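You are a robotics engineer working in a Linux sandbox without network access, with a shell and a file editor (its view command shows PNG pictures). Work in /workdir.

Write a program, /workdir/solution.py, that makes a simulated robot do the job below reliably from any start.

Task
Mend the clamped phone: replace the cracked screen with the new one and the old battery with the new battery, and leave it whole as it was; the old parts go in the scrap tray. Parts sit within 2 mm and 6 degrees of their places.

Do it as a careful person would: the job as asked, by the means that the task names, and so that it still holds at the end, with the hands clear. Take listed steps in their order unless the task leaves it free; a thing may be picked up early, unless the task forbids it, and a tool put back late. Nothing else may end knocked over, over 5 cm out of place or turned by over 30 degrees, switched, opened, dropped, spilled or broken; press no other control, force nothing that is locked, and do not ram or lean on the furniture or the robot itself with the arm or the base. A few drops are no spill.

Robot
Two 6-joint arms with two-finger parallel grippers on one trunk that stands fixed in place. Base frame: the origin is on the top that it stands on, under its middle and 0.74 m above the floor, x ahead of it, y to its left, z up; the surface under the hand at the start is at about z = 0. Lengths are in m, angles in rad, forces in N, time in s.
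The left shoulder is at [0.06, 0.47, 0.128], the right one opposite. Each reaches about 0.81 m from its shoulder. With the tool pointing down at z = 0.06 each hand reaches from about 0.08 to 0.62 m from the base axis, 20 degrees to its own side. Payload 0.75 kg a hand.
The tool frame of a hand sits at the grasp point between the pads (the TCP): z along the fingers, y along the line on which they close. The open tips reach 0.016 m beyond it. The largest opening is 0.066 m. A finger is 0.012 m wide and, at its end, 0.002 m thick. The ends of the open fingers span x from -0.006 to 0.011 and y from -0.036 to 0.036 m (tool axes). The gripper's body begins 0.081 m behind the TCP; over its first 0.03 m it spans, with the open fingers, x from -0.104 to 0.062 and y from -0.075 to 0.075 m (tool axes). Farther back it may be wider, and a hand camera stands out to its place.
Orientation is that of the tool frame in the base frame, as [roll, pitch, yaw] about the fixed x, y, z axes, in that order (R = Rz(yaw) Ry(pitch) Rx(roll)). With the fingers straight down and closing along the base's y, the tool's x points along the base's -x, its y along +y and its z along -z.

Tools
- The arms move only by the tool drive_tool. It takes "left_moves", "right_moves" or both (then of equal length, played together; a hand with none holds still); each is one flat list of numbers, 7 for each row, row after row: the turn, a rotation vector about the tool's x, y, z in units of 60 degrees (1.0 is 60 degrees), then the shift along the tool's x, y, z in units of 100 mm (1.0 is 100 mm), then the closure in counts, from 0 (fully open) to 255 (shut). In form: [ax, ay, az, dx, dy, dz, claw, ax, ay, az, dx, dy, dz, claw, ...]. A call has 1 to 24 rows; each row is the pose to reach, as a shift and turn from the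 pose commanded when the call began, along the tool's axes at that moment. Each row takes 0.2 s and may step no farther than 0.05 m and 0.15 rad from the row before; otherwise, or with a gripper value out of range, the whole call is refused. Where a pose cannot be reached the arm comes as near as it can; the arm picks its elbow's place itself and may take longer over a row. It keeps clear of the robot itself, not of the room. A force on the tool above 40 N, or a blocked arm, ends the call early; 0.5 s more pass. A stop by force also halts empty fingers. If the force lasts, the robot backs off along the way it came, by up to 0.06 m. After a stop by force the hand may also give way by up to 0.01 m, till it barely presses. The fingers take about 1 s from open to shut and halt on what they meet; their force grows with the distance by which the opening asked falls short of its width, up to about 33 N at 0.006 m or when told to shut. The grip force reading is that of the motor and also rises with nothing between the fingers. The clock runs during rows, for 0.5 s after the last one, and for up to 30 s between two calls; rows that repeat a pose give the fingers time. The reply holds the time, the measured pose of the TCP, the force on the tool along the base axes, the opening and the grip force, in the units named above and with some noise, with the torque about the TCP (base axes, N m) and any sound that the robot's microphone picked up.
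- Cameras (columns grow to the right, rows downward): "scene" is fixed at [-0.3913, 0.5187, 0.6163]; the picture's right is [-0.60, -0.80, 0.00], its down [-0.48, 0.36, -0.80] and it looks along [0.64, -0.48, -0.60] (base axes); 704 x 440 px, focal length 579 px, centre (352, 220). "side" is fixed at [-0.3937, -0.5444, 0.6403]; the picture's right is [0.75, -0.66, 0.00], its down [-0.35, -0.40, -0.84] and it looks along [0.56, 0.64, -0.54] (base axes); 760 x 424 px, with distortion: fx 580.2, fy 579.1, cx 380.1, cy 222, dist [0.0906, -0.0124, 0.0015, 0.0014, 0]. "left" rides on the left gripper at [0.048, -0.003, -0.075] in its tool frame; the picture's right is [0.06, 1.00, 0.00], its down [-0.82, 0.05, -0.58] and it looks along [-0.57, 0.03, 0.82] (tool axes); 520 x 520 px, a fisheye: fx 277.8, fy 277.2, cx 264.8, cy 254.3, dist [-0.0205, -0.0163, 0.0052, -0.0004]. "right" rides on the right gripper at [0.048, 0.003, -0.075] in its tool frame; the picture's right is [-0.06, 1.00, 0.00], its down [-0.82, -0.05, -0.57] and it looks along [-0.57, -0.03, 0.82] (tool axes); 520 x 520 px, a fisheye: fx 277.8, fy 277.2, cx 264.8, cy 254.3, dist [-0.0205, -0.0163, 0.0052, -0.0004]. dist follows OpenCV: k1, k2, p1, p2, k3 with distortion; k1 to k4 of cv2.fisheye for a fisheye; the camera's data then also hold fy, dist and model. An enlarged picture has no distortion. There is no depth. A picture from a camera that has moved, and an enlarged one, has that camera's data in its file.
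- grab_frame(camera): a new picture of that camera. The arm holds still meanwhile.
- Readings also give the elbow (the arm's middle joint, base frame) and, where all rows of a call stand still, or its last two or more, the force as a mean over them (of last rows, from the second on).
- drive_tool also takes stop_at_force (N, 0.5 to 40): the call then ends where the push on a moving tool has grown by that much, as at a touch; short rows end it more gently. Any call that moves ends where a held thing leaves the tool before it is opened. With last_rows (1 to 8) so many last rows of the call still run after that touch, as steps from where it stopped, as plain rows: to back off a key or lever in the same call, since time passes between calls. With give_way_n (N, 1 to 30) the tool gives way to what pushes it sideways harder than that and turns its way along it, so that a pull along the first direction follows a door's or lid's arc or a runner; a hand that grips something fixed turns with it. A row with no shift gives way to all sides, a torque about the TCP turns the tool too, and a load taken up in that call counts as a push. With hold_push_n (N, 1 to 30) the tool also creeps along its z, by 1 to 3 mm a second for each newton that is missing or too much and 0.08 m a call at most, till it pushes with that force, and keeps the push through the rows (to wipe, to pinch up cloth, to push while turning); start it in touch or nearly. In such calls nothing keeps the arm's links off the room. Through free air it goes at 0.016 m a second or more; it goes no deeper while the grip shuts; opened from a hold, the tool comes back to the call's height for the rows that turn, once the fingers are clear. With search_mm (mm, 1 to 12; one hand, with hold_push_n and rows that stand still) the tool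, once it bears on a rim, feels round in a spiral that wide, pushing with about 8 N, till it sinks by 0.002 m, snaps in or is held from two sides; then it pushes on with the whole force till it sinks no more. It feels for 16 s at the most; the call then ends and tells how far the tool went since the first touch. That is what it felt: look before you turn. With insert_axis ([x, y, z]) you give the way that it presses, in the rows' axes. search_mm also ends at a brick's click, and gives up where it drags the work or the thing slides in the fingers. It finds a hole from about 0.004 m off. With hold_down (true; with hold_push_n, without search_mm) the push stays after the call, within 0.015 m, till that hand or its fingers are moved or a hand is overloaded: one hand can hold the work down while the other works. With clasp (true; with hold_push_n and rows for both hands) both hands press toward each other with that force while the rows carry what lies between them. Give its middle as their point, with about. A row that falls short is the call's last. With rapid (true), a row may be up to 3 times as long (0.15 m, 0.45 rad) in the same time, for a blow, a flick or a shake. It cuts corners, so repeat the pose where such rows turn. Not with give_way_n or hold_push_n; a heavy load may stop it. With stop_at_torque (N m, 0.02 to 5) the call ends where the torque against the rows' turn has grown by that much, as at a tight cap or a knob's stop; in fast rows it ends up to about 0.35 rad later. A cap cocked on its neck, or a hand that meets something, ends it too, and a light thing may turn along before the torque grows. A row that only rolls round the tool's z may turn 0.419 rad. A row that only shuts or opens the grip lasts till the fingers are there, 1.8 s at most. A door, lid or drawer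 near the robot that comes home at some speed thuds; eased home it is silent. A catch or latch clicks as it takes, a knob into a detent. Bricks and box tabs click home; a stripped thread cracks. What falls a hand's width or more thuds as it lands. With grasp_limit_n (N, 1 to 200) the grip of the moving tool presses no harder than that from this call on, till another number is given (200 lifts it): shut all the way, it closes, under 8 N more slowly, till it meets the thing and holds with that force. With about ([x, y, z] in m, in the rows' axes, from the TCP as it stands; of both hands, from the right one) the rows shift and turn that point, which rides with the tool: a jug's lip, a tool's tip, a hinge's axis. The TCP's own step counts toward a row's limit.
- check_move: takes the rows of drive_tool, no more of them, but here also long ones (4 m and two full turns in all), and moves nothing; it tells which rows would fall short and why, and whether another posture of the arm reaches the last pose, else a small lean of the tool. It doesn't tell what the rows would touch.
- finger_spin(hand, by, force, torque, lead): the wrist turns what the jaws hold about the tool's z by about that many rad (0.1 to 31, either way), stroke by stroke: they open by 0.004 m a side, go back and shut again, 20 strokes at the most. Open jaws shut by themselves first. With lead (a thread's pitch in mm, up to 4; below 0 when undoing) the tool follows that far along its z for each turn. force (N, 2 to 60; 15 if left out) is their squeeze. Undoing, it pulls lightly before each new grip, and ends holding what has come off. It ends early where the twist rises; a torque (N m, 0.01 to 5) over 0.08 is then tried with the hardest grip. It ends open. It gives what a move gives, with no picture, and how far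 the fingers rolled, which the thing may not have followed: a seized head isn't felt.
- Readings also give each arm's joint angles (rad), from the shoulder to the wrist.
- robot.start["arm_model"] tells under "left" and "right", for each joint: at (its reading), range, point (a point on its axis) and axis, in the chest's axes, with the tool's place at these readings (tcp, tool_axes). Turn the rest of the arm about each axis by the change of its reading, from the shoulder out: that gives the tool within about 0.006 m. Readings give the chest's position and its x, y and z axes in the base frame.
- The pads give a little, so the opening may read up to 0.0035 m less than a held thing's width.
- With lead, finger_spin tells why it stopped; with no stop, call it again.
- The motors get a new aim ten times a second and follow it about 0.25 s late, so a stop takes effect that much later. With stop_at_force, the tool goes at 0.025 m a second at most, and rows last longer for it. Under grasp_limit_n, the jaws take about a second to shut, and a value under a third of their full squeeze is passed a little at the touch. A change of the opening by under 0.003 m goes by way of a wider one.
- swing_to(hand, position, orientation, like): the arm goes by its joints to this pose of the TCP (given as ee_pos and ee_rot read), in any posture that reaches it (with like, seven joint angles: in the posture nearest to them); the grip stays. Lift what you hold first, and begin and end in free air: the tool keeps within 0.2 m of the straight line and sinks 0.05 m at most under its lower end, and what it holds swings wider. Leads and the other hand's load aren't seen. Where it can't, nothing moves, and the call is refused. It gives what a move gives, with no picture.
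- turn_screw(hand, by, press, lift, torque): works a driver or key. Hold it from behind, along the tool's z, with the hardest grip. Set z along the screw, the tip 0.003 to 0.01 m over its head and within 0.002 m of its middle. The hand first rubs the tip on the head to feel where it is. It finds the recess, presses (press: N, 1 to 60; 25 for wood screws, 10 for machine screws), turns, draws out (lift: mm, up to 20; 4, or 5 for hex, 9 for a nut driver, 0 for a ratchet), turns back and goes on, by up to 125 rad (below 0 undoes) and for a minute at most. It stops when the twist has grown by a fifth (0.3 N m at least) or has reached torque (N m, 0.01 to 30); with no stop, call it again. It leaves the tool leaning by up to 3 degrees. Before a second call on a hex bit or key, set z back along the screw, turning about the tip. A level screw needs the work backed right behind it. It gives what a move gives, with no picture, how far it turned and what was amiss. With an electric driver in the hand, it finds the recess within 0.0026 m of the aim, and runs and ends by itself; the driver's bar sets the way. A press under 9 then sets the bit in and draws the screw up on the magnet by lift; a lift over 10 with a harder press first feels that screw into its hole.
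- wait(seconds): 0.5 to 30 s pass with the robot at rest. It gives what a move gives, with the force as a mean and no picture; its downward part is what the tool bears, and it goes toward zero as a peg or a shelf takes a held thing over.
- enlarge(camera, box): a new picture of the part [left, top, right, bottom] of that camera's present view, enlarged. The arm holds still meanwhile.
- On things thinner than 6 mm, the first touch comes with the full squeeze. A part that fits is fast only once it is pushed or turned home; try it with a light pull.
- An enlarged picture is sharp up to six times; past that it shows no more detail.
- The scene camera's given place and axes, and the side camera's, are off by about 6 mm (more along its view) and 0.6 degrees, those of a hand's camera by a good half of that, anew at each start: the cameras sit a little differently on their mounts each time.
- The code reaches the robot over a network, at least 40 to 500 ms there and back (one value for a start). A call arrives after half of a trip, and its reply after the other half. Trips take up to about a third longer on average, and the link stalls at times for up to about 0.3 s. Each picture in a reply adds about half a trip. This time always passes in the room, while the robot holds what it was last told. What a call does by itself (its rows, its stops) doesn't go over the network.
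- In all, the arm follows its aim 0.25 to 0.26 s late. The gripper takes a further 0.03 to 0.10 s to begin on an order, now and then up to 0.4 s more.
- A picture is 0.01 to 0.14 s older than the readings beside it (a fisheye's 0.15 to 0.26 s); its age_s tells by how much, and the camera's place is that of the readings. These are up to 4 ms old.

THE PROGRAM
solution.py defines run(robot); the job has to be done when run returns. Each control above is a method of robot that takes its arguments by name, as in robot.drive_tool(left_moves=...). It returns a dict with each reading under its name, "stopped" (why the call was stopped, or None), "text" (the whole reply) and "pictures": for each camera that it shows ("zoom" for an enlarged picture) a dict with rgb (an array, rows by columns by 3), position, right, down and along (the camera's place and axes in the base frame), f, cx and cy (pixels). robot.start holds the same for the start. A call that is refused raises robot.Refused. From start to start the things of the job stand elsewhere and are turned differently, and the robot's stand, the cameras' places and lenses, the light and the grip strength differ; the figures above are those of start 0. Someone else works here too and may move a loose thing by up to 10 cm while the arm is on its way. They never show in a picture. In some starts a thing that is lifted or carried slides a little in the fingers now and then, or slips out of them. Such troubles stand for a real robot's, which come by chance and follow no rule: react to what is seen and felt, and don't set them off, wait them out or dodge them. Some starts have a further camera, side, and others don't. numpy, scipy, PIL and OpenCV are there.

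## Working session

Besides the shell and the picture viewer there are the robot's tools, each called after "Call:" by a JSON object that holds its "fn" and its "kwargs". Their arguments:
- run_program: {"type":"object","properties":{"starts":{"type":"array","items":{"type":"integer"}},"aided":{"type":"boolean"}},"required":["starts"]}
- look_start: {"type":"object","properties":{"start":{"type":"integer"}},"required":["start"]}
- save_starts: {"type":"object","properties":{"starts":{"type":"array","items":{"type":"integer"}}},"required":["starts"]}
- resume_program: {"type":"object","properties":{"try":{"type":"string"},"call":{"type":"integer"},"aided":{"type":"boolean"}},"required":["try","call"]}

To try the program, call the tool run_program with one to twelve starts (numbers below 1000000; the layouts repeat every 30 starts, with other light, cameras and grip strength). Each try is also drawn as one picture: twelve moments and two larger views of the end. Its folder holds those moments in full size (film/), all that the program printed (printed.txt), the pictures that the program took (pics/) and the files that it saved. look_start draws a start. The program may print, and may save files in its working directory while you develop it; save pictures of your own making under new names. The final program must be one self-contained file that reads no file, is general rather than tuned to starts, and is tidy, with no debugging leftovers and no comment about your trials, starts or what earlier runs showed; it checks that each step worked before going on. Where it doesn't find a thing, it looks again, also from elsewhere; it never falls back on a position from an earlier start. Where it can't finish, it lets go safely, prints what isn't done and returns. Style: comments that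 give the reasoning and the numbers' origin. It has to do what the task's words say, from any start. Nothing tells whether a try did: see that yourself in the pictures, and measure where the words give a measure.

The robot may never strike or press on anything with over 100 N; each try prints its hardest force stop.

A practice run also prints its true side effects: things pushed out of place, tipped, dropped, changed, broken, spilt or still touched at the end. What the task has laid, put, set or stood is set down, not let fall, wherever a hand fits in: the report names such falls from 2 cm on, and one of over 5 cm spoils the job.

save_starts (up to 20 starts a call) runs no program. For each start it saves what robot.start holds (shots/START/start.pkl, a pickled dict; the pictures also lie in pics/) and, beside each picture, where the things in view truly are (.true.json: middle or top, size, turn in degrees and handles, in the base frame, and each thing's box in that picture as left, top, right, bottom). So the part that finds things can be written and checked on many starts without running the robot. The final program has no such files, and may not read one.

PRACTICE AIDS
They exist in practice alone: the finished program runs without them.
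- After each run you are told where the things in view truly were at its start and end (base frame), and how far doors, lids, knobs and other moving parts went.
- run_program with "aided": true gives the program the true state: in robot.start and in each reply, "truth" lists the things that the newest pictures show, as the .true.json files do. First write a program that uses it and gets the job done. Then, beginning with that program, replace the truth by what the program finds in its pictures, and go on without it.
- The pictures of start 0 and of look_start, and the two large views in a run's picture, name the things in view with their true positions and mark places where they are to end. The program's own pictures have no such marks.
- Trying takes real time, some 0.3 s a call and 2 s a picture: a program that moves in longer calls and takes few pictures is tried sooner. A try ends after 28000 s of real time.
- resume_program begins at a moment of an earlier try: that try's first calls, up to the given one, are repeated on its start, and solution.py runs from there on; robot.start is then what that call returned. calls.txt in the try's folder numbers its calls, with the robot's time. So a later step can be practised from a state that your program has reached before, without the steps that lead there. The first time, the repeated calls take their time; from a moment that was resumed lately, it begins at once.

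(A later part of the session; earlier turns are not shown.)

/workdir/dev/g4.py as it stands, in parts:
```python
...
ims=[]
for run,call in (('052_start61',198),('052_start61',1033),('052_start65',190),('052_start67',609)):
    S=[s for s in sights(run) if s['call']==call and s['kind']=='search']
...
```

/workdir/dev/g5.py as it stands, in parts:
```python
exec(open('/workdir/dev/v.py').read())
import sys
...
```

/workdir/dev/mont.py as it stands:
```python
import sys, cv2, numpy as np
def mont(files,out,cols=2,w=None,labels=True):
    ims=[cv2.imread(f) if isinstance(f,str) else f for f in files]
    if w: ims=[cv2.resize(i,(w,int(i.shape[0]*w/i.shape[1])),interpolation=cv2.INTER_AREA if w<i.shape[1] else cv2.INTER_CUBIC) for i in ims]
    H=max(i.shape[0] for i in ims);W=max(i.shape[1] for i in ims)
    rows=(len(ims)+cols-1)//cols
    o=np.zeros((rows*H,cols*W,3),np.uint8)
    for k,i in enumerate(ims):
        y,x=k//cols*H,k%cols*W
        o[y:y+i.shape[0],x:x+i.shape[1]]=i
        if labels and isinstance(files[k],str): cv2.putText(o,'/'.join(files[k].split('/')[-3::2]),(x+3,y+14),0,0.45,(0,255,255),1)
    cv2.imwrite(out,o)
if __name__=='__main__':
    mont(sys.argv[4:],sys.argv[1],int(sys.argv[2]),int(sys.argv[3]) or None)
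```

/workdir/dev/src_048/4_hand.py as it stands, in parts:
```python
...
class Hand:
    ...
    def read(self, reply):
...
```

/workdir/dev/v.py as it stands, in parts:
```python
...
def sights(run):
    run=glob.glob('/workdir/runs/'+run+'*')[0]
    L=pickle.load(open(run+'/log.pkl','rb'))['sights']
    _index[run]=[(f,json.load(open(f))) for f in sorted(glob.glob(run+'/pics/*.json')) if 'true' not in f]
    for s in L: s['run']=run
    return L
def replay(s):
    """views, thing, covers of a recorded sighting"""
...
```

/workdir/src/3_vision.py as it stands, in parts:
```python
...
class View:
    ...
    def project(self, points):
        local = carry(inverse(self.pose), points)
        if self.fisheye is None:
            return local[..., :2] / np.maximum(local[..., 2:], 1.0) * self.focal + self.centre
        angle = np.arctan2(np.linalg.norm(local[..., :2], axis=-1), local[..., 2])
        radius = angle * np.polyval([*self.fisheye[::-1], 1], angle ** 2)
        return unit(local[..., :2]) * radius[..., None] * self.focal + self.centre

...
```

```bash
cd /workdir; for s in 61 65 66 67; do echo "== $s"; grep -h 'FORCED\|JOINT\|TROUBLE\|STEP' runs/052_start$s/dev.txt | tail -42 | cut -c1-190; done
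```

```text
== 61
[1055 1955.8] ==== STEP 7 put back the bracket
[1066 1967.6]    JOINT  bracket        0.87 (array([253.8,  12.2,  24. ]), np.float64(89.6), np.float64(6.2)) [[0.221, 0.123, 0.002], 90.0, 180]
[1073 1993.7] !!!! TROUBLE the bracket is not where it was
[1077 1999.6] ==== STEP 7 put back the bracket
[1088 2011.9]    JOINT  bracket        0.49 (array([222.6, -42. ,  27.9]), np.float64(21.3), np.float64(18.4)) [[0.221, 0.123, 0.002], 90.0, 180]
[1119 2110.3]    JOINT  bracket        0.52 (array([ 294.3, -258.9,   13.3]), np.float64(-0.2), np.float64(8.2)) [[0.221, 0.123, 0.002], 90.0, 180]
[1133 2154.4]    JOINT  bracket        0.59 (array([ 282.2, -266.7,    6.3]), np.float64(162.0), np.float64(6.2)) [[0.221, 0.123, 0.002], 90.0, 180]
[1138 2185.2] !!!! TROUBLE the bracket is not where it was
[1142 2191.2] ==== STEP 7 put back the bracket
[1153 2202.9]    JOINT  bracket        0.47 (array([ 276.1, -256.6,   12.7]), np.float64(83.4), np.float64(11.1)) [[0.221, 0.123, 0.002], 90.0, 180]
[1185 2304.1]    JOINT  bracket        0.59 (array([ 293.2, -269.7,   13.8]), np.float64(171.7), np.float64(1.4)) [[0.221, 0.123, 0.002], 90.0, 180]
[1192 2337.5] !!!! TROUBLE the bracket is not where it was
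[1196 2342.9] ==== STEP 7 put back the bracket
[1207 2359.6]    JOINT  bracket        0.57 (array([ 283.8, -217.5,   13.3]), np.float64(22.8), np.float64(2.2)) [[0.221, 0.123, 0.002], 90.0, 180]
[1242 2472.7]    JOINT  bracket        0.58 (array([266.7, -41.7,  23. ]), np.float64(88.9), np.float64(73.2)) [[0.221, 0.123, 0.002], 90.0, 180]
[1251 2512.9] !!!! TROUBLE the bracket is not where it was
[1255 2519.1] ==== STEP 7 put back the bracket
[1270 2541.1]    JOINT  bracket        0.59 (array([245.4, -40.1,  25.6]), np.float64(171.9), np.float64(3.1)) [[0.221, 0.123, 0.002], 90.0, 180]
[1277 2571.9] !!!! TROUBLE the bracket is not where it was
[1281 2578.2] ==== STEP 7 put back the bracket
[1297 2599.9]    JOINT  bracket        0.54 (array([241.9,  59.2,  27.3]), np.float64(146.7), np.float64(10.3)) [[0.221, 0.123, 0.002], 90.0, 180]
[1311 2647.0]    JOINT  bracket        0.52 (array([267.1, -42.9,  23.8]), np.float64(92.1), np.float64(72.9)) [[0.221, 0.123, 0.002], 90.0, 180]
[1336 2723.8]    JOINT  bracket        0.54 (array([242.8,  60.6,  25. ]), np.float64(149.3), np.float64(12.1)) [[0.221, 0.123, 0.002], 90.0, 180]
[1353 2774.0]    JOINT  bracket        0.59 (array([ 283.3, -260.3,   11.5]), np.float64(145.2), np.float64(8.5)) [[0.221, 0.123, 0.002], 90.0, 180]
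[1361 2808.7] !!!! TROUBLE the bracket is not where it was
[1365 2814.5] ==== STEP 7 put back the bracket
[1376 2829.8]    JOINT  bracket        0.85 (array([ 272.3, -261.8,   14.1]), np.float64(90.7), np.float64(0.0)) [[0.221, 0.123, 0.002], 90.0, 180]
[1386 2862.6] !!!! TROUBLE the bracket is not where it was
[1390 2868.3] ==== STEP 7 put back the bracket
[1400 2880.1]    JOINT  bracket        0.53 (array([ 292.3, -259.9,   11.4]), np.float64(-0.8), np.float64(3.6)) [[0.221, 0.123, 0.002], 90.0, 180]
[1415 2926.6]    JOINT  bracket        0.90 (array([253.7,  12.1,  25.2]), np.float64(89.7), np.float64(1.1)) [[0.221, 0.123, 0.002], 90.0, 180]
[1420 2944.1] !!!! TROUBLE the bracket is not where it was
[1424 2950.7] ==== STEP 7 put back the bracket
[1433 2960.7]    JOINT  bracket        0.53 (array([242.9,  60. ,  26.1]), np.float64(156.5), np.float64(13.1)) [[0.221, 0.123, 0.002], 90.0, 180]
[1460 3048.4]    JOINT  bracket        0.53 (array([219.7, -39.4,  24.2]), np.float64(28.7), np.float64(12.9)) [[0.221, 0.123, 0.002], 90.0, 180]
[1474 3087.0]    JOINT  bracket        0.54 (array([ 291.7, -214.5,    8.6]), np.float64(149.1), np.float64(20.2)) [[0.221, 0.123, 0.002], 90.0, 180]
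[1490 3135.9]    JOINT  bracket        0.50 (array([242. ,  60.1,  26.8]), np.float64(150.4), np.float64(10.7)) [[0.221, 0.123, 0.002], 90.0, 180]
[1504 3186.1]    JOINT  bracket        0.74 (array([ 285.6, -275.2,    5.6]), np.float64(172.9), np.float64(15.0)) [[0.221, 0.123, 0.002], 90.0, 180]
[1509 3214.3] !!!! TROUBLE the bracket is not where it was
[1513 3219.6] ==== STEP 7 put back the bracket
[1522 3229.6]    JOINT  bracket        0.72 (array([ 267.2, -261.7,   19.7]), np.float64(90.2), np.float64(8.4)) [[0.221, 0.123, 0.002], 90.0, 180]
[1527 3252.2] !!!! TROUBLE the bracket is not where it was
== 65
[ 41  72.5] ==== STEP 1 scrap the cracked screen
[ 73 124.2] FORCED cracked screen [   1. -136.   70.]
[ 74 125.0] !!!! TROUBLE the cracked screen has left the fingers
[ 78 129.4] ==== STEP 1 scrap the cracked screen
[ 92 149.7]    JOINT  cracked screen 0.84 (array([ 302.1, -169.6,   28.8]), np.float64(179.9), np.float64(0.7)) [[0.296, -0.167, 0.027], -90.0, 0]
[129 207.9] ==== STEP 2 look inside the phone
[136 222.4] ==== STEP 3 take out the coil plate
[171 268.0] FORCED coil plate [-45. -16.  74.]
[172 268.8] !!!! TROUBLE the coil plate has left the fingers
[176 273.2] ==== STEP 3 take out the coil plate
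[190 292.7]    JOINT  coil plate     0.31 (array([288.7,  25.9,  38.3]), np.float64(70.4), np.float64(57.1)) [[0.234, -0.062, 0.006], -89.0, 170]
[217 374.1] !!!! TROUBLE the coil plate is nowhere to be seen
[221 381.4] ==== STEP 3 take out the coil plate
[240 407.5]    JOINT  coil plate     0.26 (array([312.8, -75. ,  26.5]), np.float64(27.3), np.float64(4.4)) [[0.234, -0.062, 0.006], -89.0, 170]
[268 491.8] !!!! TROUBLE the coil plate is nowhere to be seen
[272 498.4] ==== STEP 3 take out the coil plate
[283 517.9]    JOINT  coil plate     0.20 (array([310.8, -75.6,  24.8]), np.float64(28.2), np.float64(16.0)) [[0.234, -0.062, 0.006], -89.0, 170]
[309 595.3] !!!! TROUBLE the coil plate is nowhere to be seen
[313 602.7] ==== STEP 3 take out the coil plate
[324 621.2]    JOINT  coil plate     0.29 (array([311.7, -76.5,  28.6]), np.float64(28.2), np.float64(10.4)) [[0.234, -0.062, 0.006], -89.0, 170]
[351 696.1] !!!! TROUBLE the coil plate is nowhere to be seen
[355 704.1] ==== STEP 3 take out the coil plate
[373 729.5]    JOINT  coil plate     0.42 (array([ 272.6, -204.5,   22.9]), np.float64(176.2), np.float64(30.5)) [[0.234, -0.062, 0.006], -89.0, 170]
[402 808.6] !!!! TROUBLE the coil plate is nowhere to be seen
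[406 815.5] ==== STEP 3 take out the coil plate
[420 836.2]    JOINT  coil plate     0.25 (array([ 303.9, -103.3,   23.9]), np.float64(171.6), np.float64(6.2)) [[0.234, -0.062, 0.006], -89.0, 170]
[450 918.9] !!!! TROUBLE the coil plate is nowhere to be seen
[454 926.0] ==== STEP 3 take out the coil plate
[465 945.1]    JOINT  coil plate     0.31 (array([308.1, -81.8,  24.3]), np.float64(1.6), np.float64(3.5)) [[0.234, -0.062, 0.006], -89.0, 170]
[494 1023.0] !!!! TROUBLE the coil plate is nowhere to be seen
[498 1029.4] ==== STEP 3 take out the coil plate
[509 1048.2]    JOINT  coil plate     0.34 (array([297.3,   2.5,  25.7]), np.float64(89.2), np.float64(5.9)) [[0.234, -0.062, 0.006], -89.0, 170]
[536 1127.0] !!!! TROUBLE the coil plate is nowhere to be seen
[540 1133.8] ==== STEP 3 take out the coil plate
[554 1154.8]    JOINT  coil plate     0.43 (array([ 271.6, -204.2,   24.6]), np.float64(-0.9), np.float64(28.7)) [[0.234, -0.062, 0.006], -89.0, 170]
[580 1231.0] !!!! TROUBLE the coil plate is nowhere to be seen
[584 1238.1] ==== STEP 3 take out the coil plate
[597 1257.8]    JOINT  coil plate     0.34 (array([307.9, -82.1,  23.8]), np.float64(0.7), np.float64(4.6)) [[0.234, -0.062, 0.006], -89.0, 170]
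[623 1335.9] !!!! TROUBLE the coil plate is nowhere to be seen
[627 1343.0] ==== STEP 3 take out the coil plate
[638 1361.9]    JOINT  coil plate     0.26 (array([ 302.9, -103.2,   26.8]), np.float64(169.5), np.float64(3.6)) [[0.234, -0.062, 0.006], -89.0, 170]
[666 1442.8] !!!! TROUBLE the coil plate is nowhere to be seen
== 66
[658 1002.4] !!!! TROUBLE the bracket is nowhere to be seen
[662 1025.8] ==== STEP 7 put back the bracket
[672 1042.5]    JOINT  bracket        0.45 (array([262.8,  68.9,  26.1]), np.float64(123.5), np.float64(6.6)) [[0.17, 0.066, 0.002], -88.0, 180]
[693 1113.1]    JOINT  bracket        0.49 (array([245.4,  70. ,  26.1]), np.float64(106.2), np.float64(6.3)) [[0.17, 0.066, 0.002], -88.0, 180]
[715 1184.7]    JOINT  bracket        0.53 (array([ 302.6, -216.9,    8.5]), np.float64(168.1), np.float64(3.7)) [[0.17, 0.066, 0.002], -88.0, 180]
[715 1184.7] !!!! TROUBLE the bracket is nowhere to be seen
[719 1207.1] ==== STEP 7 put back the bracket
[731 1224.5]    JOINT  bracket        0.54 (array([245.8, 117.8,  23.9]), np.float64(151.5), np.float64(2.5)) [[0.17, 0.066, 0.002], -88.0, 180]
[761 1319.5]    JOINT  bracket        0.71 (array([ 306. , -157.6,   10.2]), np.float64(154.7), np.float64(9.9)) [[0.17, 0.066, 0.002], -88.0, 180]
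[768 1347.3] !!!! TROUBLE the bracket is not where it was
[772 1352.4] ==== STEP 7 put back the bracket
[783 1367.2]    JOINT  bracket        0.56 (array([ 304.1, -158.9,   13.5]), np.float64(153.0), np.float64(4.8)) [[0.17, 0.066, 0.002], -88.0, 180]
[820 1476.5]    JOINT  bracket        0.63 (array([ 285.3, -214.1,   11.7]), np.float64(175.7), np.float64(1.5)) [[0.17, 0.066, 0.002], -88.0, 180]
[825 1501.6] !!!! TROUBLE the bracket is not where it was
[829 1507.1] ==== STEP 7 put back the bracket
[838 1517.7]    JOINT  bracket        0.54 (array([ 293.3, -212.8,   12.7]), np.float64(33.9), np.float64(2.7)) [[0.17, 0.066, 0.002], -88.0, 180]
[863 1582.7]    JOINT  bracket        0.37 (array([461.4, 147.7,  10.7]), np.float64(89.1), np.float64(36.2)) [[0.17, 0.066, 0.002], -88.0, 180]
[884 1646.2]    JOINT  bracket        0.47 (array([ 304.4, -202.6,   19.4]), np.float64(-0.3), np.float64(4.9)) [[0.17, 0.066, 0.002], -88.0, 180]
[898 1684.3]    JOINT  bracket        0.63 (array([ 304.3, -214.6,   13.7]), np.float64(171.9), np.float64(4.0)) [[0.17, 0.066, 0.002], -88.0, 180]
[908 1714.0] !!!! TROUBLE the bracket is not where it was
[912 1719.1] ==== STEP 7 put back the bracket
[921 1729.8]    JOINT  bracket        0.54 (array([ 293.5, -207.2,   10.6]), np.float64(147.3), np.float64(8.9)) [[0.17, 0.066, 0.002], -88.0, 180]
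[953 1825.9]    JOINT  bracket        0.65 (array([ 303.8, -204.7,    9.5]), np.float64(-1.0), np.float64(4.1)) [[0.17, 0.066, 0.002], -88.0, 180]
[960 1857.0] !!!! TROUBLE the bracket is not where it was
[964 1862.4] ==== STEP 7 put back the bracket
[976 1879.3]    JOINT  bracket        0.57 (array([ 306.9, -157.6,   11.8]), np.float64(152.7), np.float64(21.0)) [[0.17, 0.066, 0.002], -88.0, 180]
[995 1935.4]    JOINT  bracket        0.54 (array([244.2, 119.4,  24.1]), np.float64(164.8), np.float64(5.9)) [[0.17, 0.066, 0.002], -88.0, 180]
[1020 2021.7] !!!! TROUBLE the bracket is nowhere to be seen
[1024 2030.0] ==== STEP 7 put back the bracket
[1035 2043.2]    JOINT  bracket        0.53 (array([ 305.1, -157.6,    9.9]), np.float64(153.0), np.float64(13.4)) [[0.17, 0.066, 0.002], -88.0, 180]
[1074 2153.4]    JOINT  bracket        0.62 (array([ 303.9, -205.2,    8.4]), np.float64(-2.1), np.float64(3.3)) [[0.17, 0.066, 0.002], -88.0, 180]
[1081 2185.8] !!!! TROUBLE the bracket is not where it was
[1085 2191.2] ==== STEP 7 put back the bracket
[1096 2206.8]    JOINT  bracket        0.76 (array([ 317.9, -165.3,    8.8]), np.float64(86.8), np.float64(0.7)) [[0.17, 0.066, 0.002], -88.0, 180]
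[1101 2231.3] !!!! TROUBLE the bracket is not where it was
[1105 2236.8] ==== STEP 7 put back the bracket
[1114 2247.2]    JOINT  bracket        0.59 (array([ 286.8, -214.8,   10.3]), np.float64(175.2), np.float64(7.9)) [[0.17, 0.066, 0.002], -88.0, 180]
[1119 2273.9] !!!! TROUBLE the bracket is not where it was
[1123 2279.5] ==== STEP 7 put back the bracket
[1132 2290.2]    JOINT  bracket        0.55 (array([ 300.8, -203.5,   17.3]), np.float64(2.5), np.float64(24.0)) [[0.17, 0.066, 0.002], -88.0, 180]
[1170 2408.3]    JOINT  bracket        0.64 (array([ 298.2, -212.8,   12.7]), np.float64(8.8), np.float64(2.3)) [[0.17, 0.066, 0.002], -88.0, 180]
[1175 2433.2] !!!! TROUBLE the bracket is not where it was
== 67
[389 543.9] FORCED old battery [  37. -142.   73.]
[390 544.7] !!!! TROUBLE the old battery has left the fingers
[394 549.4] ==== STEP 5 scrap the old battery
[406 567.9]    JOINT  old battery    0.96 (array([ 267.1, -136.9,   22. ]), np.float64(1.2), np.float64(23.7)) [[0.271, -0.127, 0.018], -90.0, 25]
[456 629.5] ==== STEP 6 put in the new battery
[487 673.4] FORCED new battery [-15. 166.  67.]
[488 674.2] !!!! TROUBLE the new battery has left the fingers
[492 678.9] ==== STEP 6 put in the new battery
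[505 697.9]    JOINT  new battery    0.99 (array([226.5, 169. ,   9.1]), np.float64(-39.5), np.float64(4.4)) [[0.232, 0.176, 0.007], -129.0, 0]
[557 758.9] ==== STEP 7 put back the bracket
[592 798.9] FORCED bracket [-14.  37.  68.]
[593 799.7] !!!! TROUBLE the bracket has left the fingers
[597 804.0] ==== STEP 7 put back the bracket
[609 821.1]    JOINT  bracket        0.43 (array([243.5,  64.7,  25.3]), np.float64(155.0), np.float64(10.6)) [[0.18, 0.061, 0.002], 78.0, 180]
[623 866.8]    JOINT  bracket        0.42 (array([368.8, 116.1,  15.6]), np.float64(85.0), np.float64(30.0)) [[0.18, 0.061, 0.002], 78.0, 180]
[638 916.7]    JOINT  bracket        0.63 (array([481.4, 176.3,  -0.4]), np.float64(72.3), np.float64(45.3)) [[0.18, 0.061, 0.002], 78.0, 180]
[645 949.1] !!!! TROUBLE the bracket is not where it was
[649 954.6] ==== STEP 7 put back the bracket
[660 970.8]    JOINT  bracket        0.66 (array([491.2, 141.4,   5. ]), np.float64(96.8), np.float64(49.2)) [[0.18, 0.061, 0.002], 78.0, 180]
[665 995.9] !!!! TROUBLE the bracket is not where it was
[669 1001.3] ==== STEP 7 put back the bracket
[678 1011.9]    JOINT  bracket        0.80 (array([501.3, 127. ,   1.7]), np.float64(63.7), np.float64(44.7)) [[0.18, 0.061, 0.002], 78.0, 180]
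[685 1041.4] !!!! TROUBLE the bracket is not where it was
[689 1046.5] ==== STEP 7 put back the bracket
[702 1065.8]    JOINT  bracket        0.69 (array([498.3,  78.7,   5.7]), np.float64(68.1), np.float64(42.0)) [[0.18, 0.061, 0.002], 78.0, 180]
[709 1095.3] !!!! TROUBLE the bracket is not where it was
[713 1101.6] ==== STEP 7 put back the bracket
[725 1118.8]    JOINT  bracket        0.66 (array([508.8,  78.7,  -0.8]), np.float64(106.9), np.float64(42.2)) [[0.18, 0.061, 0.002], 78.0, 180]
[725 1118.8] !!!! TROUBLE a place is out of the arm's reach
[729 1143.3] ==== STEP 7 put back the bracket
[740 1155.0]    JOINT  bracket        0.80 (array([498.3,  71.5,  11.1]), np.float64(67.9), np.float64(48.1)) [[0.18, 0.061, 0.002], 78.0, 180]
[740 1155.0] !!!! TROUBLE no hand can take the bracket where it lies
[744 1177.7] ==== STEP 7 put back the bracket
[744 1177.7] !!!! TROUBLE no hand can take the bracket where it lies
[748 1181.3] ==== STEP 7 put back the bracket
[748 1181.3] !!!! TROUBLE no hand can take the bracket where it lies
[752 1184.8] ==== STEP 7 put back the bracket
[752 1184.8] !!!! TROUBLE no hand can take the bracket where it lies
[756 1188.4] ==== STEP 7 put back the bracket
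[756 1188.4] !!!! TROUBLE no hand can take the bracket where it lies
[760 1191.9] ==== STEP 7 put back the bracket
[760 1191.9] !!!! TROUBLE no hand can take the bracket where it lies
```

```bash
cd /workdir; cat runs/052_start6*/dev.txt | grep JOINT | awk '{print}' | cut -c13-170 | sort | awk '{k=$2; print}' | head -150
```

```text
    JOINT  bracket        0.37 (array([461.4, 147.7,  10.7]), np.float64(89.1), np.float64(36.2)) [[0.17, 0.066, 0.002], -88.0, 180]
    JOINT  bracket        0.45 (array([262.8,  68.9,  26.1]), np.float64(123.5), np.float64(6.6)) [[0.17, 0.066, 0.002], -88.0, 180]
    JOINT  bracket        0.47 (array([ 304.4, -202.6,   19.4]), np.float64(-0.3), np.float64(4.9)) [[0.17, 0.066, 0.002], -88.0, 180]
    JOINT  bracket        0.48 (array([217.9,   9.7,  29.9]), np.float64(77.4), np.float64(24.9)) [[0.17, 0.066, 0.002], -88.0, 180]
    JOINT  bracket        0.49 (array([245.4,  70. ,  26.1]), np.float64(106.2), np.float64(6.3)) [[0.17, 0.066, 0.002], -88.0, 180]
    JOINT  bracket        0.53 (array([ 302.6, -216.9,    8.5]), np.float64(168.1), np.float64(3.7)) [[0.17, 0.066, 0.002], -88.0, 180]
    JOINT  bracket        0.54 (array([ 293.3, -212.8,   12.7]), np.float64(33.9), np.float64(2.7)) [[0.17, 0.066, 0.002], -88.0, 180]
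    JOINT  bracket        0.54 (array([ 293.5, -207.2,   10.6]), np.float64(147.3), np.float64(8.9)) [[0.17, 0.066, 0.002], -88.0, 180]
    JOINT  bracket        0.54 (array([244.2, 119.4,  24.1]), np.float64(164.8), np.float64(5.9)) [[0.17, 0.066, 0.002], -88.0, 180]
    JOINT  bracket        0.54 (array([245.8, 117.8,  23.9]), np.float64(151.5), np.float64(2.5)) [[0.17, 0.066, 0.002], -88.0, 180]
    JOINT  bracket        0.56 (array([ 304.1, -158.9,   13.5]), np.float64(153.0), np.float64(4.8)) [[0.17, 0.066, 0.002], -88.0, 180]
    JOINT  bracket        0.57 (array([ 306.9, -157.6,   11.8]), np.float64(152.7), np.float64(21.0)) [[0.17, 0.066, 0.002], -88.0, 180]
    JOINT  bracket        0.63 (array([ 285.3, -214.1,   11.7]), np.float64(175.7), np.float64(1.5)) [[0.17, 0.066, 0.002], -88.0, 180]
    JOINT  bracket        0.63 (array([ 304.3, -214.6,   13.7]), np.float64(171.9), np.float64(4.0)) [[0.17, 0.066, 0.002], -88.0, 180]
    JOINT  bracket        0.65 (array([ 303.8, -204.7,    9.5]), np.float64(-1.0), np.float64(4.1)) [[0.17, 0.066, 0.002], -88.0, 180]
    JOINT  bracket        0.66 (array([508.8,  78.7,  -0.8]), np.float64(106.9), np.float64(42.2)) [[0.18, 0.061, 0.002], 78.0, 180]
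    JOINT  bracket        0.69 (array([498.3,  78.7,   5.7]), np.float64(68.1), np.float64(42.0)) [[0.18, 0.061, 0.002], 78.0, 180]
    JOINT  bracket        0.71 (array([ 306. , -157.6,   10.2]), np.float64(154.7), np.float64(9.9)) [[0.17, 0.066, 0.002], -88.0, 180]
    JOINT  bracket        0.80 (array([498.3,  71.5,  11.1]), np.float64(67.9), np.float64(48.1)) [[0.18, 0.061, 0.002], 78.0, 180]
    JOINT  bracket        0.80 (array([501.3, 127. ,   1.7]), np.float64(63.7), np.float64(44.7)) [[0.18, 0.061, 0.002], 78.0, 180]
    JOINT  bracket        0.94 (array([282.1,  59.7,  26.6]), np.float64(16.0), np.float64(3.9)) [[0.283, 0.055, 0.025], -74.0, 0]
    JOINT  bracket        0.98 (array([275.3, 111.8,  10.1]), np.float64(-0.3), np.float64(2.0)) [[0.278, 0.106, 0.009], -90.0, 0]
    JOINT  bracket        1.00 (array([235.7,  46.5,  26.5]), np.float64(0.1), np.float64(3.8)) [[0.24, 0.055, 0.025], -90.0, 0]
    JOINT  coil plate     0.26 (array([ 302.9, -103.2,   26.8]), np.float64(169.5), np.float64(3.6)) [[0.234, -0.062, 0.006], -89.0, 170]
    JOINT  coil plate     0.34 (array([297.3,   2.5,  25.7]), np.float64(89.2), np.float64(5.9)) [[0.234, -0.062, 0.006], -89.0, 170]
    JOINT  coil plate     0.34 (array([307.9, -82.1,  23.8]), np.float64(0.7), np.float64(4.6)) [[0.234, -0.062, 0.006], -89.0, 170]
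    JOINT  coil plate     0.43 (array([ 271.6, -204.2,   24.6]), np.float64(-0.9), np.float64(28.7)) [[0.234, -0.062, 0.006], -89.0, 170]
    JOINT  coil plate     0.53 (array([229.7, -13.5,  28.2]), np.float64(105.6), np.float64(1.9)) [[0.234, -0.005, 0.027], -91.0, 2]
    JOINT  coil plate     0.54 (array([229.7, -13.5,  28.2]), np.float64(107.0), np.float64(1.7)) [[0.234, -0.005, 0.027], -91.0, 2]
    JOINT  coil plate     0.56 (array([229.7, -13.6,  28.3]), np.float64(106.1), np.float64(3.5)) [[0.234, -0.005, 0.027], -91.0, 2]
    JOINT  coil plate     0.60 (array([229.7, -13.5,  28.3]), np.float64(87.7), np.float64(1.6)) [[0.234, -0.005, 0.027], -91.0, 2]
    JOINT  coil plate     0.66 (array([240. ,  77.3,  17.7]), np.float64(14.4), np.float64(28.1)) [[0.244, 0.071, 0.016], -81.0, 28]
    JOINT  coil plate     0.98 (array([190.4, 173.6,   3. ]), np.float64(173.7), np.float64(1.6)) [[0.194, 0.166, 0.002], 84.0, 0]
    JOINT  coil plate     0.99 (array([214.5,  75.2,   3.8]), np.float64(-0.2), np.float64(0.5)) [[0.215, 0.069, 0.002], -90.0, 0]
    JOINT  coil plate     0.99 (array([220.3,  91. ,   3.7]), np.float64(0.1), np.float64(0.4)) [[0.223, 0.082, 0.002], -89.0, 0]
    JOINT  coil plate     1.00 (array([ 109.7, -135.8,    3.5]), np.float64(2.7), np.float64(0.3)) [[0.112, -0.135, 0.002], -87.0, 0]
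    JOINT  new battery    0.85 (array([280.5,  93.3,  10.6]), np.float64(21.5), np.float64(14.8)) [[0.282, 0.108, 0.01], -70.0, 14]
    JOINT  new battery    0.90 (array([316.9, 137.4,   9.9]), np.float64(-14.5), np.float64(7.7)) [[0.322, 0.138, 0.007], -104.0, 4]
    JOINT  new screen     0.97 (array([182.5,  96. ,  11.2]), np.float64(-58.0), np.float64(2.5)) [[0.186, 0.097, 0.009], -148.0, 2]
    JOINT  new screen     0.97 (array([315.1, 143.1,  11.9]), np.float64(103.4), np.float64(1.8)) [[0.315, 0.138, 0.009], 14.0, 2]
    JOINT  new screen     0.98 (array([220.3, 181.8,  17.6]), np.float64(-106.0), np.float64(9.2)) [[0.222, 0.172, 0.015], 165.0, 10]
    JOINT  new screen     0.98 (array([236.5,  17.1,  17.2]), np.float64(-0.4), np.float64(24.8)) [[0.241, 0.011, 0.015], -90.0, 25]
    JOINT  old battery    0.88 (array([236.6, -12.2,  25.9]), np.float64(-0.5), np.float64(6.9)) [[0.241, 0.002, 0.025], -90.0, 0]
   JOINT  bracket        0.42 (array([368.8, 116.1,  15.6]), np.float64(85.0), np.float64(30.0)) [[0.18, 0.061, 0.002], 78.0, 180]
   JOINT  bracket        0.43 (array([243.5,  64.7,  25.3]), np.float64(155.0), np.float64(10.6)) [[0.18, 0.061, 0.002], 78.0, 180]
   JOINT  bracket        0.54 (array([246.2, 116.1,  27.8]), np.float64(155.2), np.float64(7.5)) [[0.17, 0.066, 0.002], -88.0, 180]
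   JOINT  bracket        0.63 (array([481.4, 176.3,  -0.4]), np.float64(72.3), np.float64(45.3)) [[0.18, 0.061, 0.002], 78.0, 180]
   JOINT  bracket        0.66 (array([491.2, 141.4,   5. ]), np.float64(96.8), np.float64(49.2)) [[0.18, 0.061, 0.002], 78.0, 180]
   JOINT  bracket        0.95 (array([269.1, 118.2,  26.9]), np.float64(11.9), np.float64(2.2)) [[0.271, 0.11, 0.026], -78.0, 2]
   JOINT  bracket        0.97 (array([191.8,  76.8,   6.9]), np.float64(110.6), np.float64(12.9)) [[0.194, 0.079, 0.006], -160.0, 14]
   JOINT  bracket        1.00 (array([ 92.3, -96.5,   3. ]), np.float64(5.6), np.float64(3.8)) [[0.095, -0.096, 0.002], -85.0, 0]
   JOINT  bracket        1.00 (array([ 92.8, -96.8,   4. ]), np.float64(0.4), np.float64(0.2)) [[0.095, -0.096, 0.002], -90.0, 0]
   JOINT  bracket        1.00 (array([132. , -53.8,   2.8]), np.float64(-0.5), np.float64(1.6)) [[0.135, -0.053, 0.002], -90.0, 0]
   JOINT  bracket        1.00 (array([220.1,  81.9,  26. ]), np.float64(1.2), np.float64(10.6)) [[0.221, 0.083, 0.025], -89.0, 11]
   JOINT  bracket        1.00 (array([269.2, 116.6,  27. ]), np.float64(0.9), np.float64(3.5)) [[0.271, 0.108, 0.026], -88.0, 3]
   JOINT  bracket        1.00 (array([284.8,  77.3,  27.1]), np.float64(175.2), np.float64(7.6)) [[0.288, 0.071, 0.026], -94.0, 6]
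   JOINT  bracket        1.00 (array([292.5,  49.8,  28. ]), np.float64(-0.6), np.float64(1.8)) [[0.293, 0.045, 0.026], -90.0, 0]
   JOINT  clamp          1.00 (array([281.7,  64.2,   4.7]), np.float64(4.3), np.float64(4.7)) [None, None, None]
   JOINT  coil plate     0.20 (array([310.8, -75.6,  24.8]), np.float64(28.2), np.float64(16.0)) [[0.234, -0.062, 0.006], -89.0, 170]
   JOINT  coil plate     0.25 (array([ 303.9, -103.3,   23.9]), np.float64(171.6), np.float64(6.2)) [[0.234, -0.062, 0.006], -89.0, 170]
   JOINT  coil plate     0.26 (array([312.8, -75. ,  26.5]), np.float64(27.3), np.float64(4.4)) [[0.234, -0.062, 0.006], -89.0, 170]
   JOINT  coil plate     0.29 (array([311.7, -76.5,  28.6]), np.float64(28.2), np.float64(10.4)) [[0.234, -0.062, 0.006], -89.0, 170]
   JOINT  coil plate     0.31 (array([288.7,  25.9,  38.3]), np.float64(70.4), np.float64(57.1)) [[0.234, -0.062, 0.006], -89.0, 170]
   JOINT  coil plate     0.31 (array([308.1, -81.8,  24.3]), np.float64(1.6), np.float64(3.5)) [[0.234, -0.062, 0.006], -89.0, 170]
   JOINT  coil plate     0.42 (array([ 272.6, -204.5,   22.9]), np.float64(176.2), np.float64(30.5)) [[0.234, -0.062, 0.006], -89.0, 170]
   JOINT  coil plate     0.54 (array([229.7, -13.5,  28.3]), np.float64(106.5), np.float64(1.9)) [[0.234, -0.005, 0.027], -91.0, 2]
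   JOINT  coil plate     0.54 (array([229.7, -13.5,  28.5]), np.float64(106.6), np.float64(1.8)) [[0.234, -0.005, 0.027], -91.0, 2]
   JOINT  coil plate     0.54 (array([229.8, -13.5,  28.1]), np.float64(24.7), np.float64(1.4)) [[0.234, -0.005, 0.027], -91.0, 2]
   JOINT  coil plate     0.55 (array([229.7, -13.5,  28.2]), np.float64(104.8), np.float64(1.4)) [[0.234, -0.005, 0.027], -91.0, 2]
   JOINT  coil plate     0.55 (array([229.7, -13.5,  28.3]), np.float64(106.8), np.float64(1.5)) [[0.234, -0.005, 0.027], -91.0, 2]
   JOINT  coil plate     0.55 (array([229.7, -13.6,  28.4]), np.float64(106.5), np.float64(3.4)) [[0.234, -0.005, 0.027], -91.0, 2]
   JOINT  coil plate     0.56 (array([229.7, -13.5,  28.2]), np.float64(91.4), np.float64(1.5)) [[0.234, -0.005, 0.027], -91.0, 2]
   JOINT  coil plate     0.79 (array([281.9,  11.8,  27.3]), np.float64(-0.7), np.float64(5.8)) [[0.286, 0.006, 0.026], -90.0, 5]
   JOINT  coil plate     0.81 (array([281.9,  11.8,  27.1]), np.float64(-0.7), np.float64(6.2)) [[0.286, 0.006, 0.026], -90.0, 5]
   JOINT  coil plate     0.84 (array([199.2,  75.1,  15.2]), np.float64(-0.0), np.float64(36.1)) [[0.201, 0.076, 0.014], -90.0, 36]
   JOINT  coil plate     0.85 (array([247.4,  15.6,  13.8]), np.float64(-0.7), np.float64(28.6)) [[0.249, 0.01, 0.013], -90.0, 34]
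   JOINT  coil plate     0.87 (array([290.5,  56.7,  27.9]), np.float64(-0.6), np.float64(1.0)) [[0.293, 0.049, 0.026], -90.0, 0]
   JOINT  coil plate     0.90 (array([240.5,  -4. ,  27.4]), np.float64(0.5), np.float64(4.0)) [[0.243, -0.001, 0.026], -90.0, 0]
   JOINT  coil plate     0.97 (array([197.4, 170.3,  -3.3]), np.float64(-0.6), np.float64(0.7)) [[0.199, 0.161, 0.002], -90.0, 0]
   JOINT  coil plate     0.99 (array([120.9, -85.5,   1.7]), np.float64(-0.3), np.float64(4.8)) [[0.124, -0.084, 0.002], -90.0, 0]
   JOINT  coil plate     0.99 (array([189.2,  97.5,   4.1]), np.float64(0.0), np.float64(1.1)) [[0.19, 0.091, 0.002], -89.0, 0]
   JOINT  coil plate     1.00 (array([137.6, 106. ,   3.7]), np.float64(0.1), np.float64(0.7)) [[0.138, 0.107, 0.002], -90.0, 0]
   JOINT  cracked screen 0.51 (array([290.7,  26.3,  25.8]), np.float64(178.3), np.float64(2.4)) [[0.287, -0.039, 0.028], -90.0, 1]
   JOINT  cracked screen 0.59 (array([297. , -70.1,  28.5]), np.float64(-2.6), np.float64(9.3)) [[0.292, -0.076, 0.023], -92.0, 9]
   JOINT  cracked screen 0.69 (array([289.3, -97.4,  31. ]), np.float64(0.3), np.float64(3.3)) [[0.294, -0.103, 0.027], -90.0, 0]
   JOINT  cracked screen 0.70 (array([ 242.9, -124.5,   31.4]), np.float64(0.4), np.float64(4.3)) [[0.248, -0.116, 0.027], -90.0, 0]
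   JOINT  cracked screen 0.71 (array([283.9, -31.7,  31.1]), np.float64(179.3), np.float64(2.7)) [[0.287, -0.039, 0.028], -90.0, 1]
   JOINT  cracked screen 0.75 (array([ 240.7, -118.4,   28. ]), np.float64(-178.5), np.float64(3.7)) [[0.246, -0.115, 0.027], -90.0, 0]
   JOINT  cracked screen 0.77 (array([ 191.3, -186.9,   29.4]), np.float64(-0.9), np.float64(6.3)) [[0.194, -0.188, 0.026], -90.0, 4]
   JOINT  cracked screen 0.81 (array([239.1,  50.5,  32.7]), np.float64(0.1), np.float64(3.9)) [[0.239, 0.052, 0.028], -90.0, 2]
   JOINT  cracked screen 0.82 (array([292.1,  14.9,  31.2]), np.float64(179.5), np.float64(0.7)) [[0.293, 0.01, 0.028], -90.0, 0]
   JOINT  cracked screen 0.84 (array([ 302.1, -169.6,   28.8]), np.float64(179.9), np.float64(0.7)) [[0.296, -0.167, 0.027], -90.0, 0]
   JOINT  new battery    0.85 (array([324.2, 175.5,  10. ]), np.float64(18.4), np.float64(7.8)) [[0.324, 0.174, 0.007], -70.0, 8]
   JOINT  new battery    0.87 (array([320.9, 141.2,  15.1]), np.float64(2.5), np.float64(3.2)) [[0.32, 0.142, 0.014], -87.0, 2]
   JOINT  new battery    0.96 (array([231.2, 223.1,  11.7]), np.float64(-25.7), np.float64(8.1)) [[0.235, 0.23, 0.012], -116.0, 16]
   JOINT  new battery    0.99 (array([226.5, 169. ,   9.1]), np.float64(-39.5), np.float64(4.4)) [[0.232, 0.176, 0.007], -129.0, 0]
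   JOINT  new battery    1.00 (array([263. , 175.7,  14.5]), np.float64(9.5), np.float64(13.3)) [[0.265, 0.184, 0.012], -81.0, 16]
   JOINT  new screen     0.90 (array([199.6, 270.7,   7.6]), np.float64(-101.9), np.float64(7.1)) [[0.202, 0.262, 0.006], 168.0, 3]
   JOINT  old battery    0.75 (array([ 324.7, -163.5,   24.4]), np.float64(-1.1), np.float64(14.4)) [[0.324, -0.164, 0.022], -90.0, 14]
   JOINT  old battery    0.78 (array([319.5, -69.5,  23.7]), np.float64(-0.8), np.float64(21.6)) [[0.315, -0.077, 0.018], -90.0, 25]
   JOINT  old battery    0.85 (array([241.5,  42. ,  27.8]), np.float64(0.3), np.float64(3.0)) [[0.242, 0.05, 0.026], -90.0, 4]
   JOINT  old battery    0.94 (array([200.5, -99. ,  31.4]), np.float64(-0.4), np.float64(3.5)) [[0.204, -0.092, 0.029], -90.0, 0]
   JOINT  old battery    0.96 (array([ 267.1, -136.9,   22. ]), np.float64(1.2), np.float64(23.7)) [[0.271, -0.127, 0.018], -90.0, 25]
   JOINT  old battery    0.96 (array([294.1, -23.4,  27.7]), np.float64(1.0), np.float64(5.8)) [[0.296, -0.022, 0.026], -89.0, 5]
]    JOINT  bracket        0.47 (array([ 276.1, -256.6,   12.7]), np.float64(83.4), np.float64(11.1)) [[0.221, 0.123, 0.002], 90.0, 180]
]    JOINT  bracket        0.49 (array([222.6, -42. ,  27.9]), np.float64(21.3), np.float64(18.4)) [[0.221, 0.123, 0.002], 90.0, 180]
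]    JOINT  bracket        0.50 (array([240.5,  61.2,  27.3]), np.float64(151.8), np.float64(3.1)) [[0.221, 0.123, 0.002], 90.0, 180]
]    JOINT  bracket        0.50 (array([242. ,  60.1,  26.8]), np.float64(150.4), np.float64(10.7)) [[0.221, 0.123, 0.002], 90.0, 180]
]    JOINT  bracket        0.52 (array([ 294.3, -258.9,   13.3]), np.float64(-0.2), np.float64(8.2)) [[0.221, 0.123, 0.002], 90.0, 180]
]    JOINT  bracket        0.52 (array([267.1, -42.9,  23.8]), np.float64(92.1), np.float64(72.9)) [[0.221, 0.123, 0.002], 90.0, 180]
]    JOINT  bracket        0.53 (array([ 292.3, -259.9,   11.4]), np.float64(-0.8), np.float64(3.6)) [[0.221, 0.123, 0.002], 90.0, 180]
]    JOINT  bracket        0.53 (array([ 305.1, -157.6,    9.9]), np.float64(153.0), np.float64(13.4)) [[0.17, 0.066, 0.002], -88.0, 180]
]    JOINT  bracket        0.53 (array([219.7, -39.4,  24.2]), np.float64(28.7), np.float64(12.9)) [[0.221, 0.123, 0.002], 90.0, 180]
]    JOINT  bracket        0.53 (array([242.9,  60. ,  26.1]), np.float64(156.5), np.float64(13.1)) [[0.221, 0.123, 0.002], 90.0, 180]
]    JOINT  bracket        0.54 (array([ 291.7, -214.5,    8.6]), np.float64(149.1), np.float64(20.2)) [[0.221, 0.123, 0.002], 90.0, 180]
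]    JOINT  bracket        0.54 (array([241.9,  59.2,  27.3]), np.float64(146.7), np.float64(10.3)) [[0.221, 0.123, 0.002], 90.0, 180]
]    JOINT  bracket        0.54 (array([242.8,  60.6,  25. ]), np.float64(149.3), np.float64(12.1)) [[0.221, 0.123, 0.002], 90.0, 180]
]    JOINT  bracket        0.55 (array([ 300.8, -203.5,   17.3]), np.float64(2.5), np.float64(24.0)) [[0.17, 0.066, 0.002], -88.0, 180]
]    JOINT  bracket        0.57 (array([ 283.8, -217.5,   13.3]), np.float64(22.8), np.float64(2.2)) [[0.221, 0.123, 0.002], 90.0, 180]
]    JOINT  bracket        0.58 (array([266.7, -41.7,  23. ]), np.float64(88.9), np.float64(73.2)) [[0.221, 0.123, 0.002], 90.0, 180]
]    JOINT  bracket        0.59 (array([ 282.2, -266.7,    6.3]), np.float64(162.0), np.float64(6.2)) [[0.221, 0.123, 0.002], 90.0, 180]
]    JOINT  bracket        0.59 (array([ 283.3, -260.3,   11.5]), np.float64(145.2), np.float64(8.5)) [[0.221, 0.123, 0.002], 90.0, 180]
]    JOINT  bracket        0.59 (array([ 286.8, -214.8,   10.3]), np.float64(175.2), np.float64(7.9)) [[0.17, 0.066, 0.002], -88.0, 180]
]    JOINT  bracket        0.59 (array([ 293.2, -269.7,   13.8]), np.float64(171.7), np.float64(1.4)) [[0.221, 0.123, 0.002], 90.0, 180]
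]    JOINT  bracket        0.59 (array([245.4, -40.1,  25.6]), np.float64(171.9), np.float64(3.1)) [[0.221, 0.123, 0.002], 90.0, 180]
]    JOINT  bracket        0.62 (array([ 303.9, -205.2,    8.4]), np.float64(-2.1), np.float64(3.3)) [[0.17, 0.066, 0.002], -88.0, 180]
]    JOINT  bracket        0.64 (array([ 298.2, -212.8,   12.7]), np.float64(8.8), np.float64(2.3)) [[0.17, 0.066, 0.002], -88.0, 180]
]    JOINT  bracket        0.72 (array([ 267.2, -261.7,   19.7]), np.float64(90.2), np.float64(8.4)) [[0.221, 0.123, 0.002], 90.0, 180]
]    JOINT  bracket        0.74 (array([ 285.6, -275.2,    5.6]), np.float64(172.9), np.float64(15.0)) [[0.221, 0.123, 0.002], 90.0, 180]
]    JOINT  bracket        0.76 (array([ 317.9, -165.3,    8.8]), np.float64(86.8), np.float64(0.7)) [[0.17, 0.066, 0.002], -88.0, 180]
]    JOINT  bracket        0.82 (array([252.7,  16.5,  38.1]), np.float64(90.0), np.float64(6.7)) [[0.221, 0.123, 0.002], 90.0, 180]
]    JOINT  bracket        0.85 (array([ 272.3, -261.8,   14.1]), np.float64(90.7), np.float64(0.0)) [[0.221, 0.123, 0.002], 90.0, 180]
]    JOINT  bracket        0.87 (array([253.8,  12.2,  24. ]), np.float64(89.6), np.float64(6.2)) [[0.221, 0.123, 0.002], 90.0, 180]
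]    JOINT  bracket        0.90 (array([253.7,  12.1,  25.2]), np.float64(89.7), np.float64(1.1)) [[0.221, 0.123, 0.002], 90.0, 180]
```

```bash
cd /workdir; cp -r src dev/src_052b
awk 'length>120 {print FILENAME": "FNR": "length}' src/*.py
cat src/*.py > /tmp/all.py; python3 - <<'E'
import ast,re,collections
s=open('/tmp/all.py').read(); t=ast.parse(s)
names=set()
for n in ast.walk(t):
    if isinstance(n,(ast.FunctionDef,ast.ClassDef)): names.add(n.name)
    if isinstance(n,ast.Name) and isinstance(n.ctx,ast.Store): names.add(n.id)
    if isinstance(n,ast.Attribute) and isinstance(n.ctx,ast.Store): names.add(n.attr)
    if isinstance(n,ast.alias): names.add(n.asname or n.name)
    if isinstance(n,ast.arg): names.add(n.arg)
loads=collections.Counter()
for n in ast.walk(t):
    if isinstance(n,ast.Name) and isinstance(n.ctx,ast.Load): loads[n.id]+=1
    if isinstance(n,ast.Attribute) and isinstance(n.ctx,ast.Load): loads[n.attr]+=1
print('never loaded:',[n for n in names if not loads[n]])
for f in ast.walk(t):
    if isinstance(f,ast.FunctionDef):
        st={n.id for n in ast.walk(f) if isinstance(n,ast.Name) and isinstance(n.ctx,ast.Store)}|{a.arg for a in f.args.args}
        ld={n.id for n in ast.walk(f) if isinstance(n,ast.Name) and isinstance(n.ctx,ast.Load)}
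        u=st-ld-{'_','self'}
        if u: print(f.name,u)
E
```

```text
src/2_shapes.py: 328: 121
src/3_vision.py: 267: 127
src/5_job.py: 137: 124
never loaded: ['_']
outline {'eye'}
hides {'eye'}
starts {'others', 'view'}
may_be_at {'others', 'pose', 'view'}
```

```bash
cd /workdir; ls runs/052_start67/ | head -30; ls runs/052_start67/pics | sed -n 1,400p | grep -v json | awk -F_ '$1>=595 && $1<=625' | head -20
```

```text
calls.txt
dev.txt
film
film.png
log.pkl
o0084_cracked_screen.jpg
o0195_coil_plate.jpg
o0449_old_battery.jpg
o0609_bracket.jpg
o0612_bracket.jpg
o0623_bracket.jpg
o0626_bracket.jpg
o0638_bracket.jpg
o0645_bracket.jpg
o0660_bracket.jpg
o0665_bracket.jpg
o0678_bracket.jpg
o0685_bracket.jpg
o0702_bracket.jpg
o0709_bracket.jpg
o0725_bracket.jpg
o0740_bracket.jpg
pics
printed.txt
solution.py
state0_0.pkl
state1_35.pkl
state1_72.pkl
state2_126.pkl
state3_135.pkl
595_zoom.png
599_left.png
600_zoom.png
607_left.png
608_zoom.png
612_left.png
613_zoom.png
616_left.png
617_zoom.png
621_left.png
622_zoom.png
```

```bash
cd /workdir; ls runs/052_start67/pics | grep png | sort -t_ -k1,1n | tail -5; python3 - <<'E'
import sys; sys.path.insert(0,'dev')
exec(open('dev/v.py').read())
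out=[]
for run,name,lo in (('052_start67','bracket',600),('052_start66','bracket',0),('052_start61','bracket',0),('052_start65','coil plate',185)):
    L=[s for s in sights(run) if s['name']==name and s['kind']=='search' and s['truth'] and s['truth'].get('tilt',0)>150]
    seen=set(); k=0
    for s in L:
        if s['keys'][0][3] in seen: continue
        seen.add(s['keys'][0][3])
        v,t,c=replay(s); v=v[0]
        p=v.project(1000*np.array(s['truth']['centre']))
        if not (60<p[0]<460 and 60<p[1]<460): continue
        im=cv2.imread(v.file+'.png'); x,y=p.astype(int)
        cv2.imwrite('/tmp/f%d.png'%len(out),cv2.resize(im[y-60:y+60,x-60:x+60],None,fx=3,fy=3,interpolation=cv2.INTER_CUBIC)); out.append('/tmp/f%d.png'%len(out)); k+=1
        print(run,s['call'],v.file)
        if k==3: break
mont('/tmp/flip.png',3,1080,out) if False else None
import subprocess; subprocess.run(['python3','dev/mont.py','/tmp/flip.png','3','360']+out)
E
```

```text
780_left.png
783_left.png
793_left.png
796_left.png
799_left.png
052_start67 609 /workdir/runs/052_start67/pics/655_left
052_start67 609 /workdir/runs/052_start67/pics/662_left
052_start67 626 /workdir/runs/052_start67/pics/680_left
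052_start66 620 /workdir/runs/052_start66/pics/667_left
052_start66 626 /workdir/runs/052_start66/pics/678_left
052_start66 634 /workdir/runs/052_start66/pics/686_left
052_start61 1033 /workdir/runs/052_start61/pics/1090_left
052_start61 1033 /workdir/runs/052_start61/pics/1093_left
052_start61 1033 /workdir/runs/052_start61/pics/1098_left
052_start65 190 /workdir/runs/052_start65/pics/213_right
052_start65 190 /workdir/runs/052_start65/pics/219_right
052_start65 190 /workdir/runs/052_start65/pics/222_right
```

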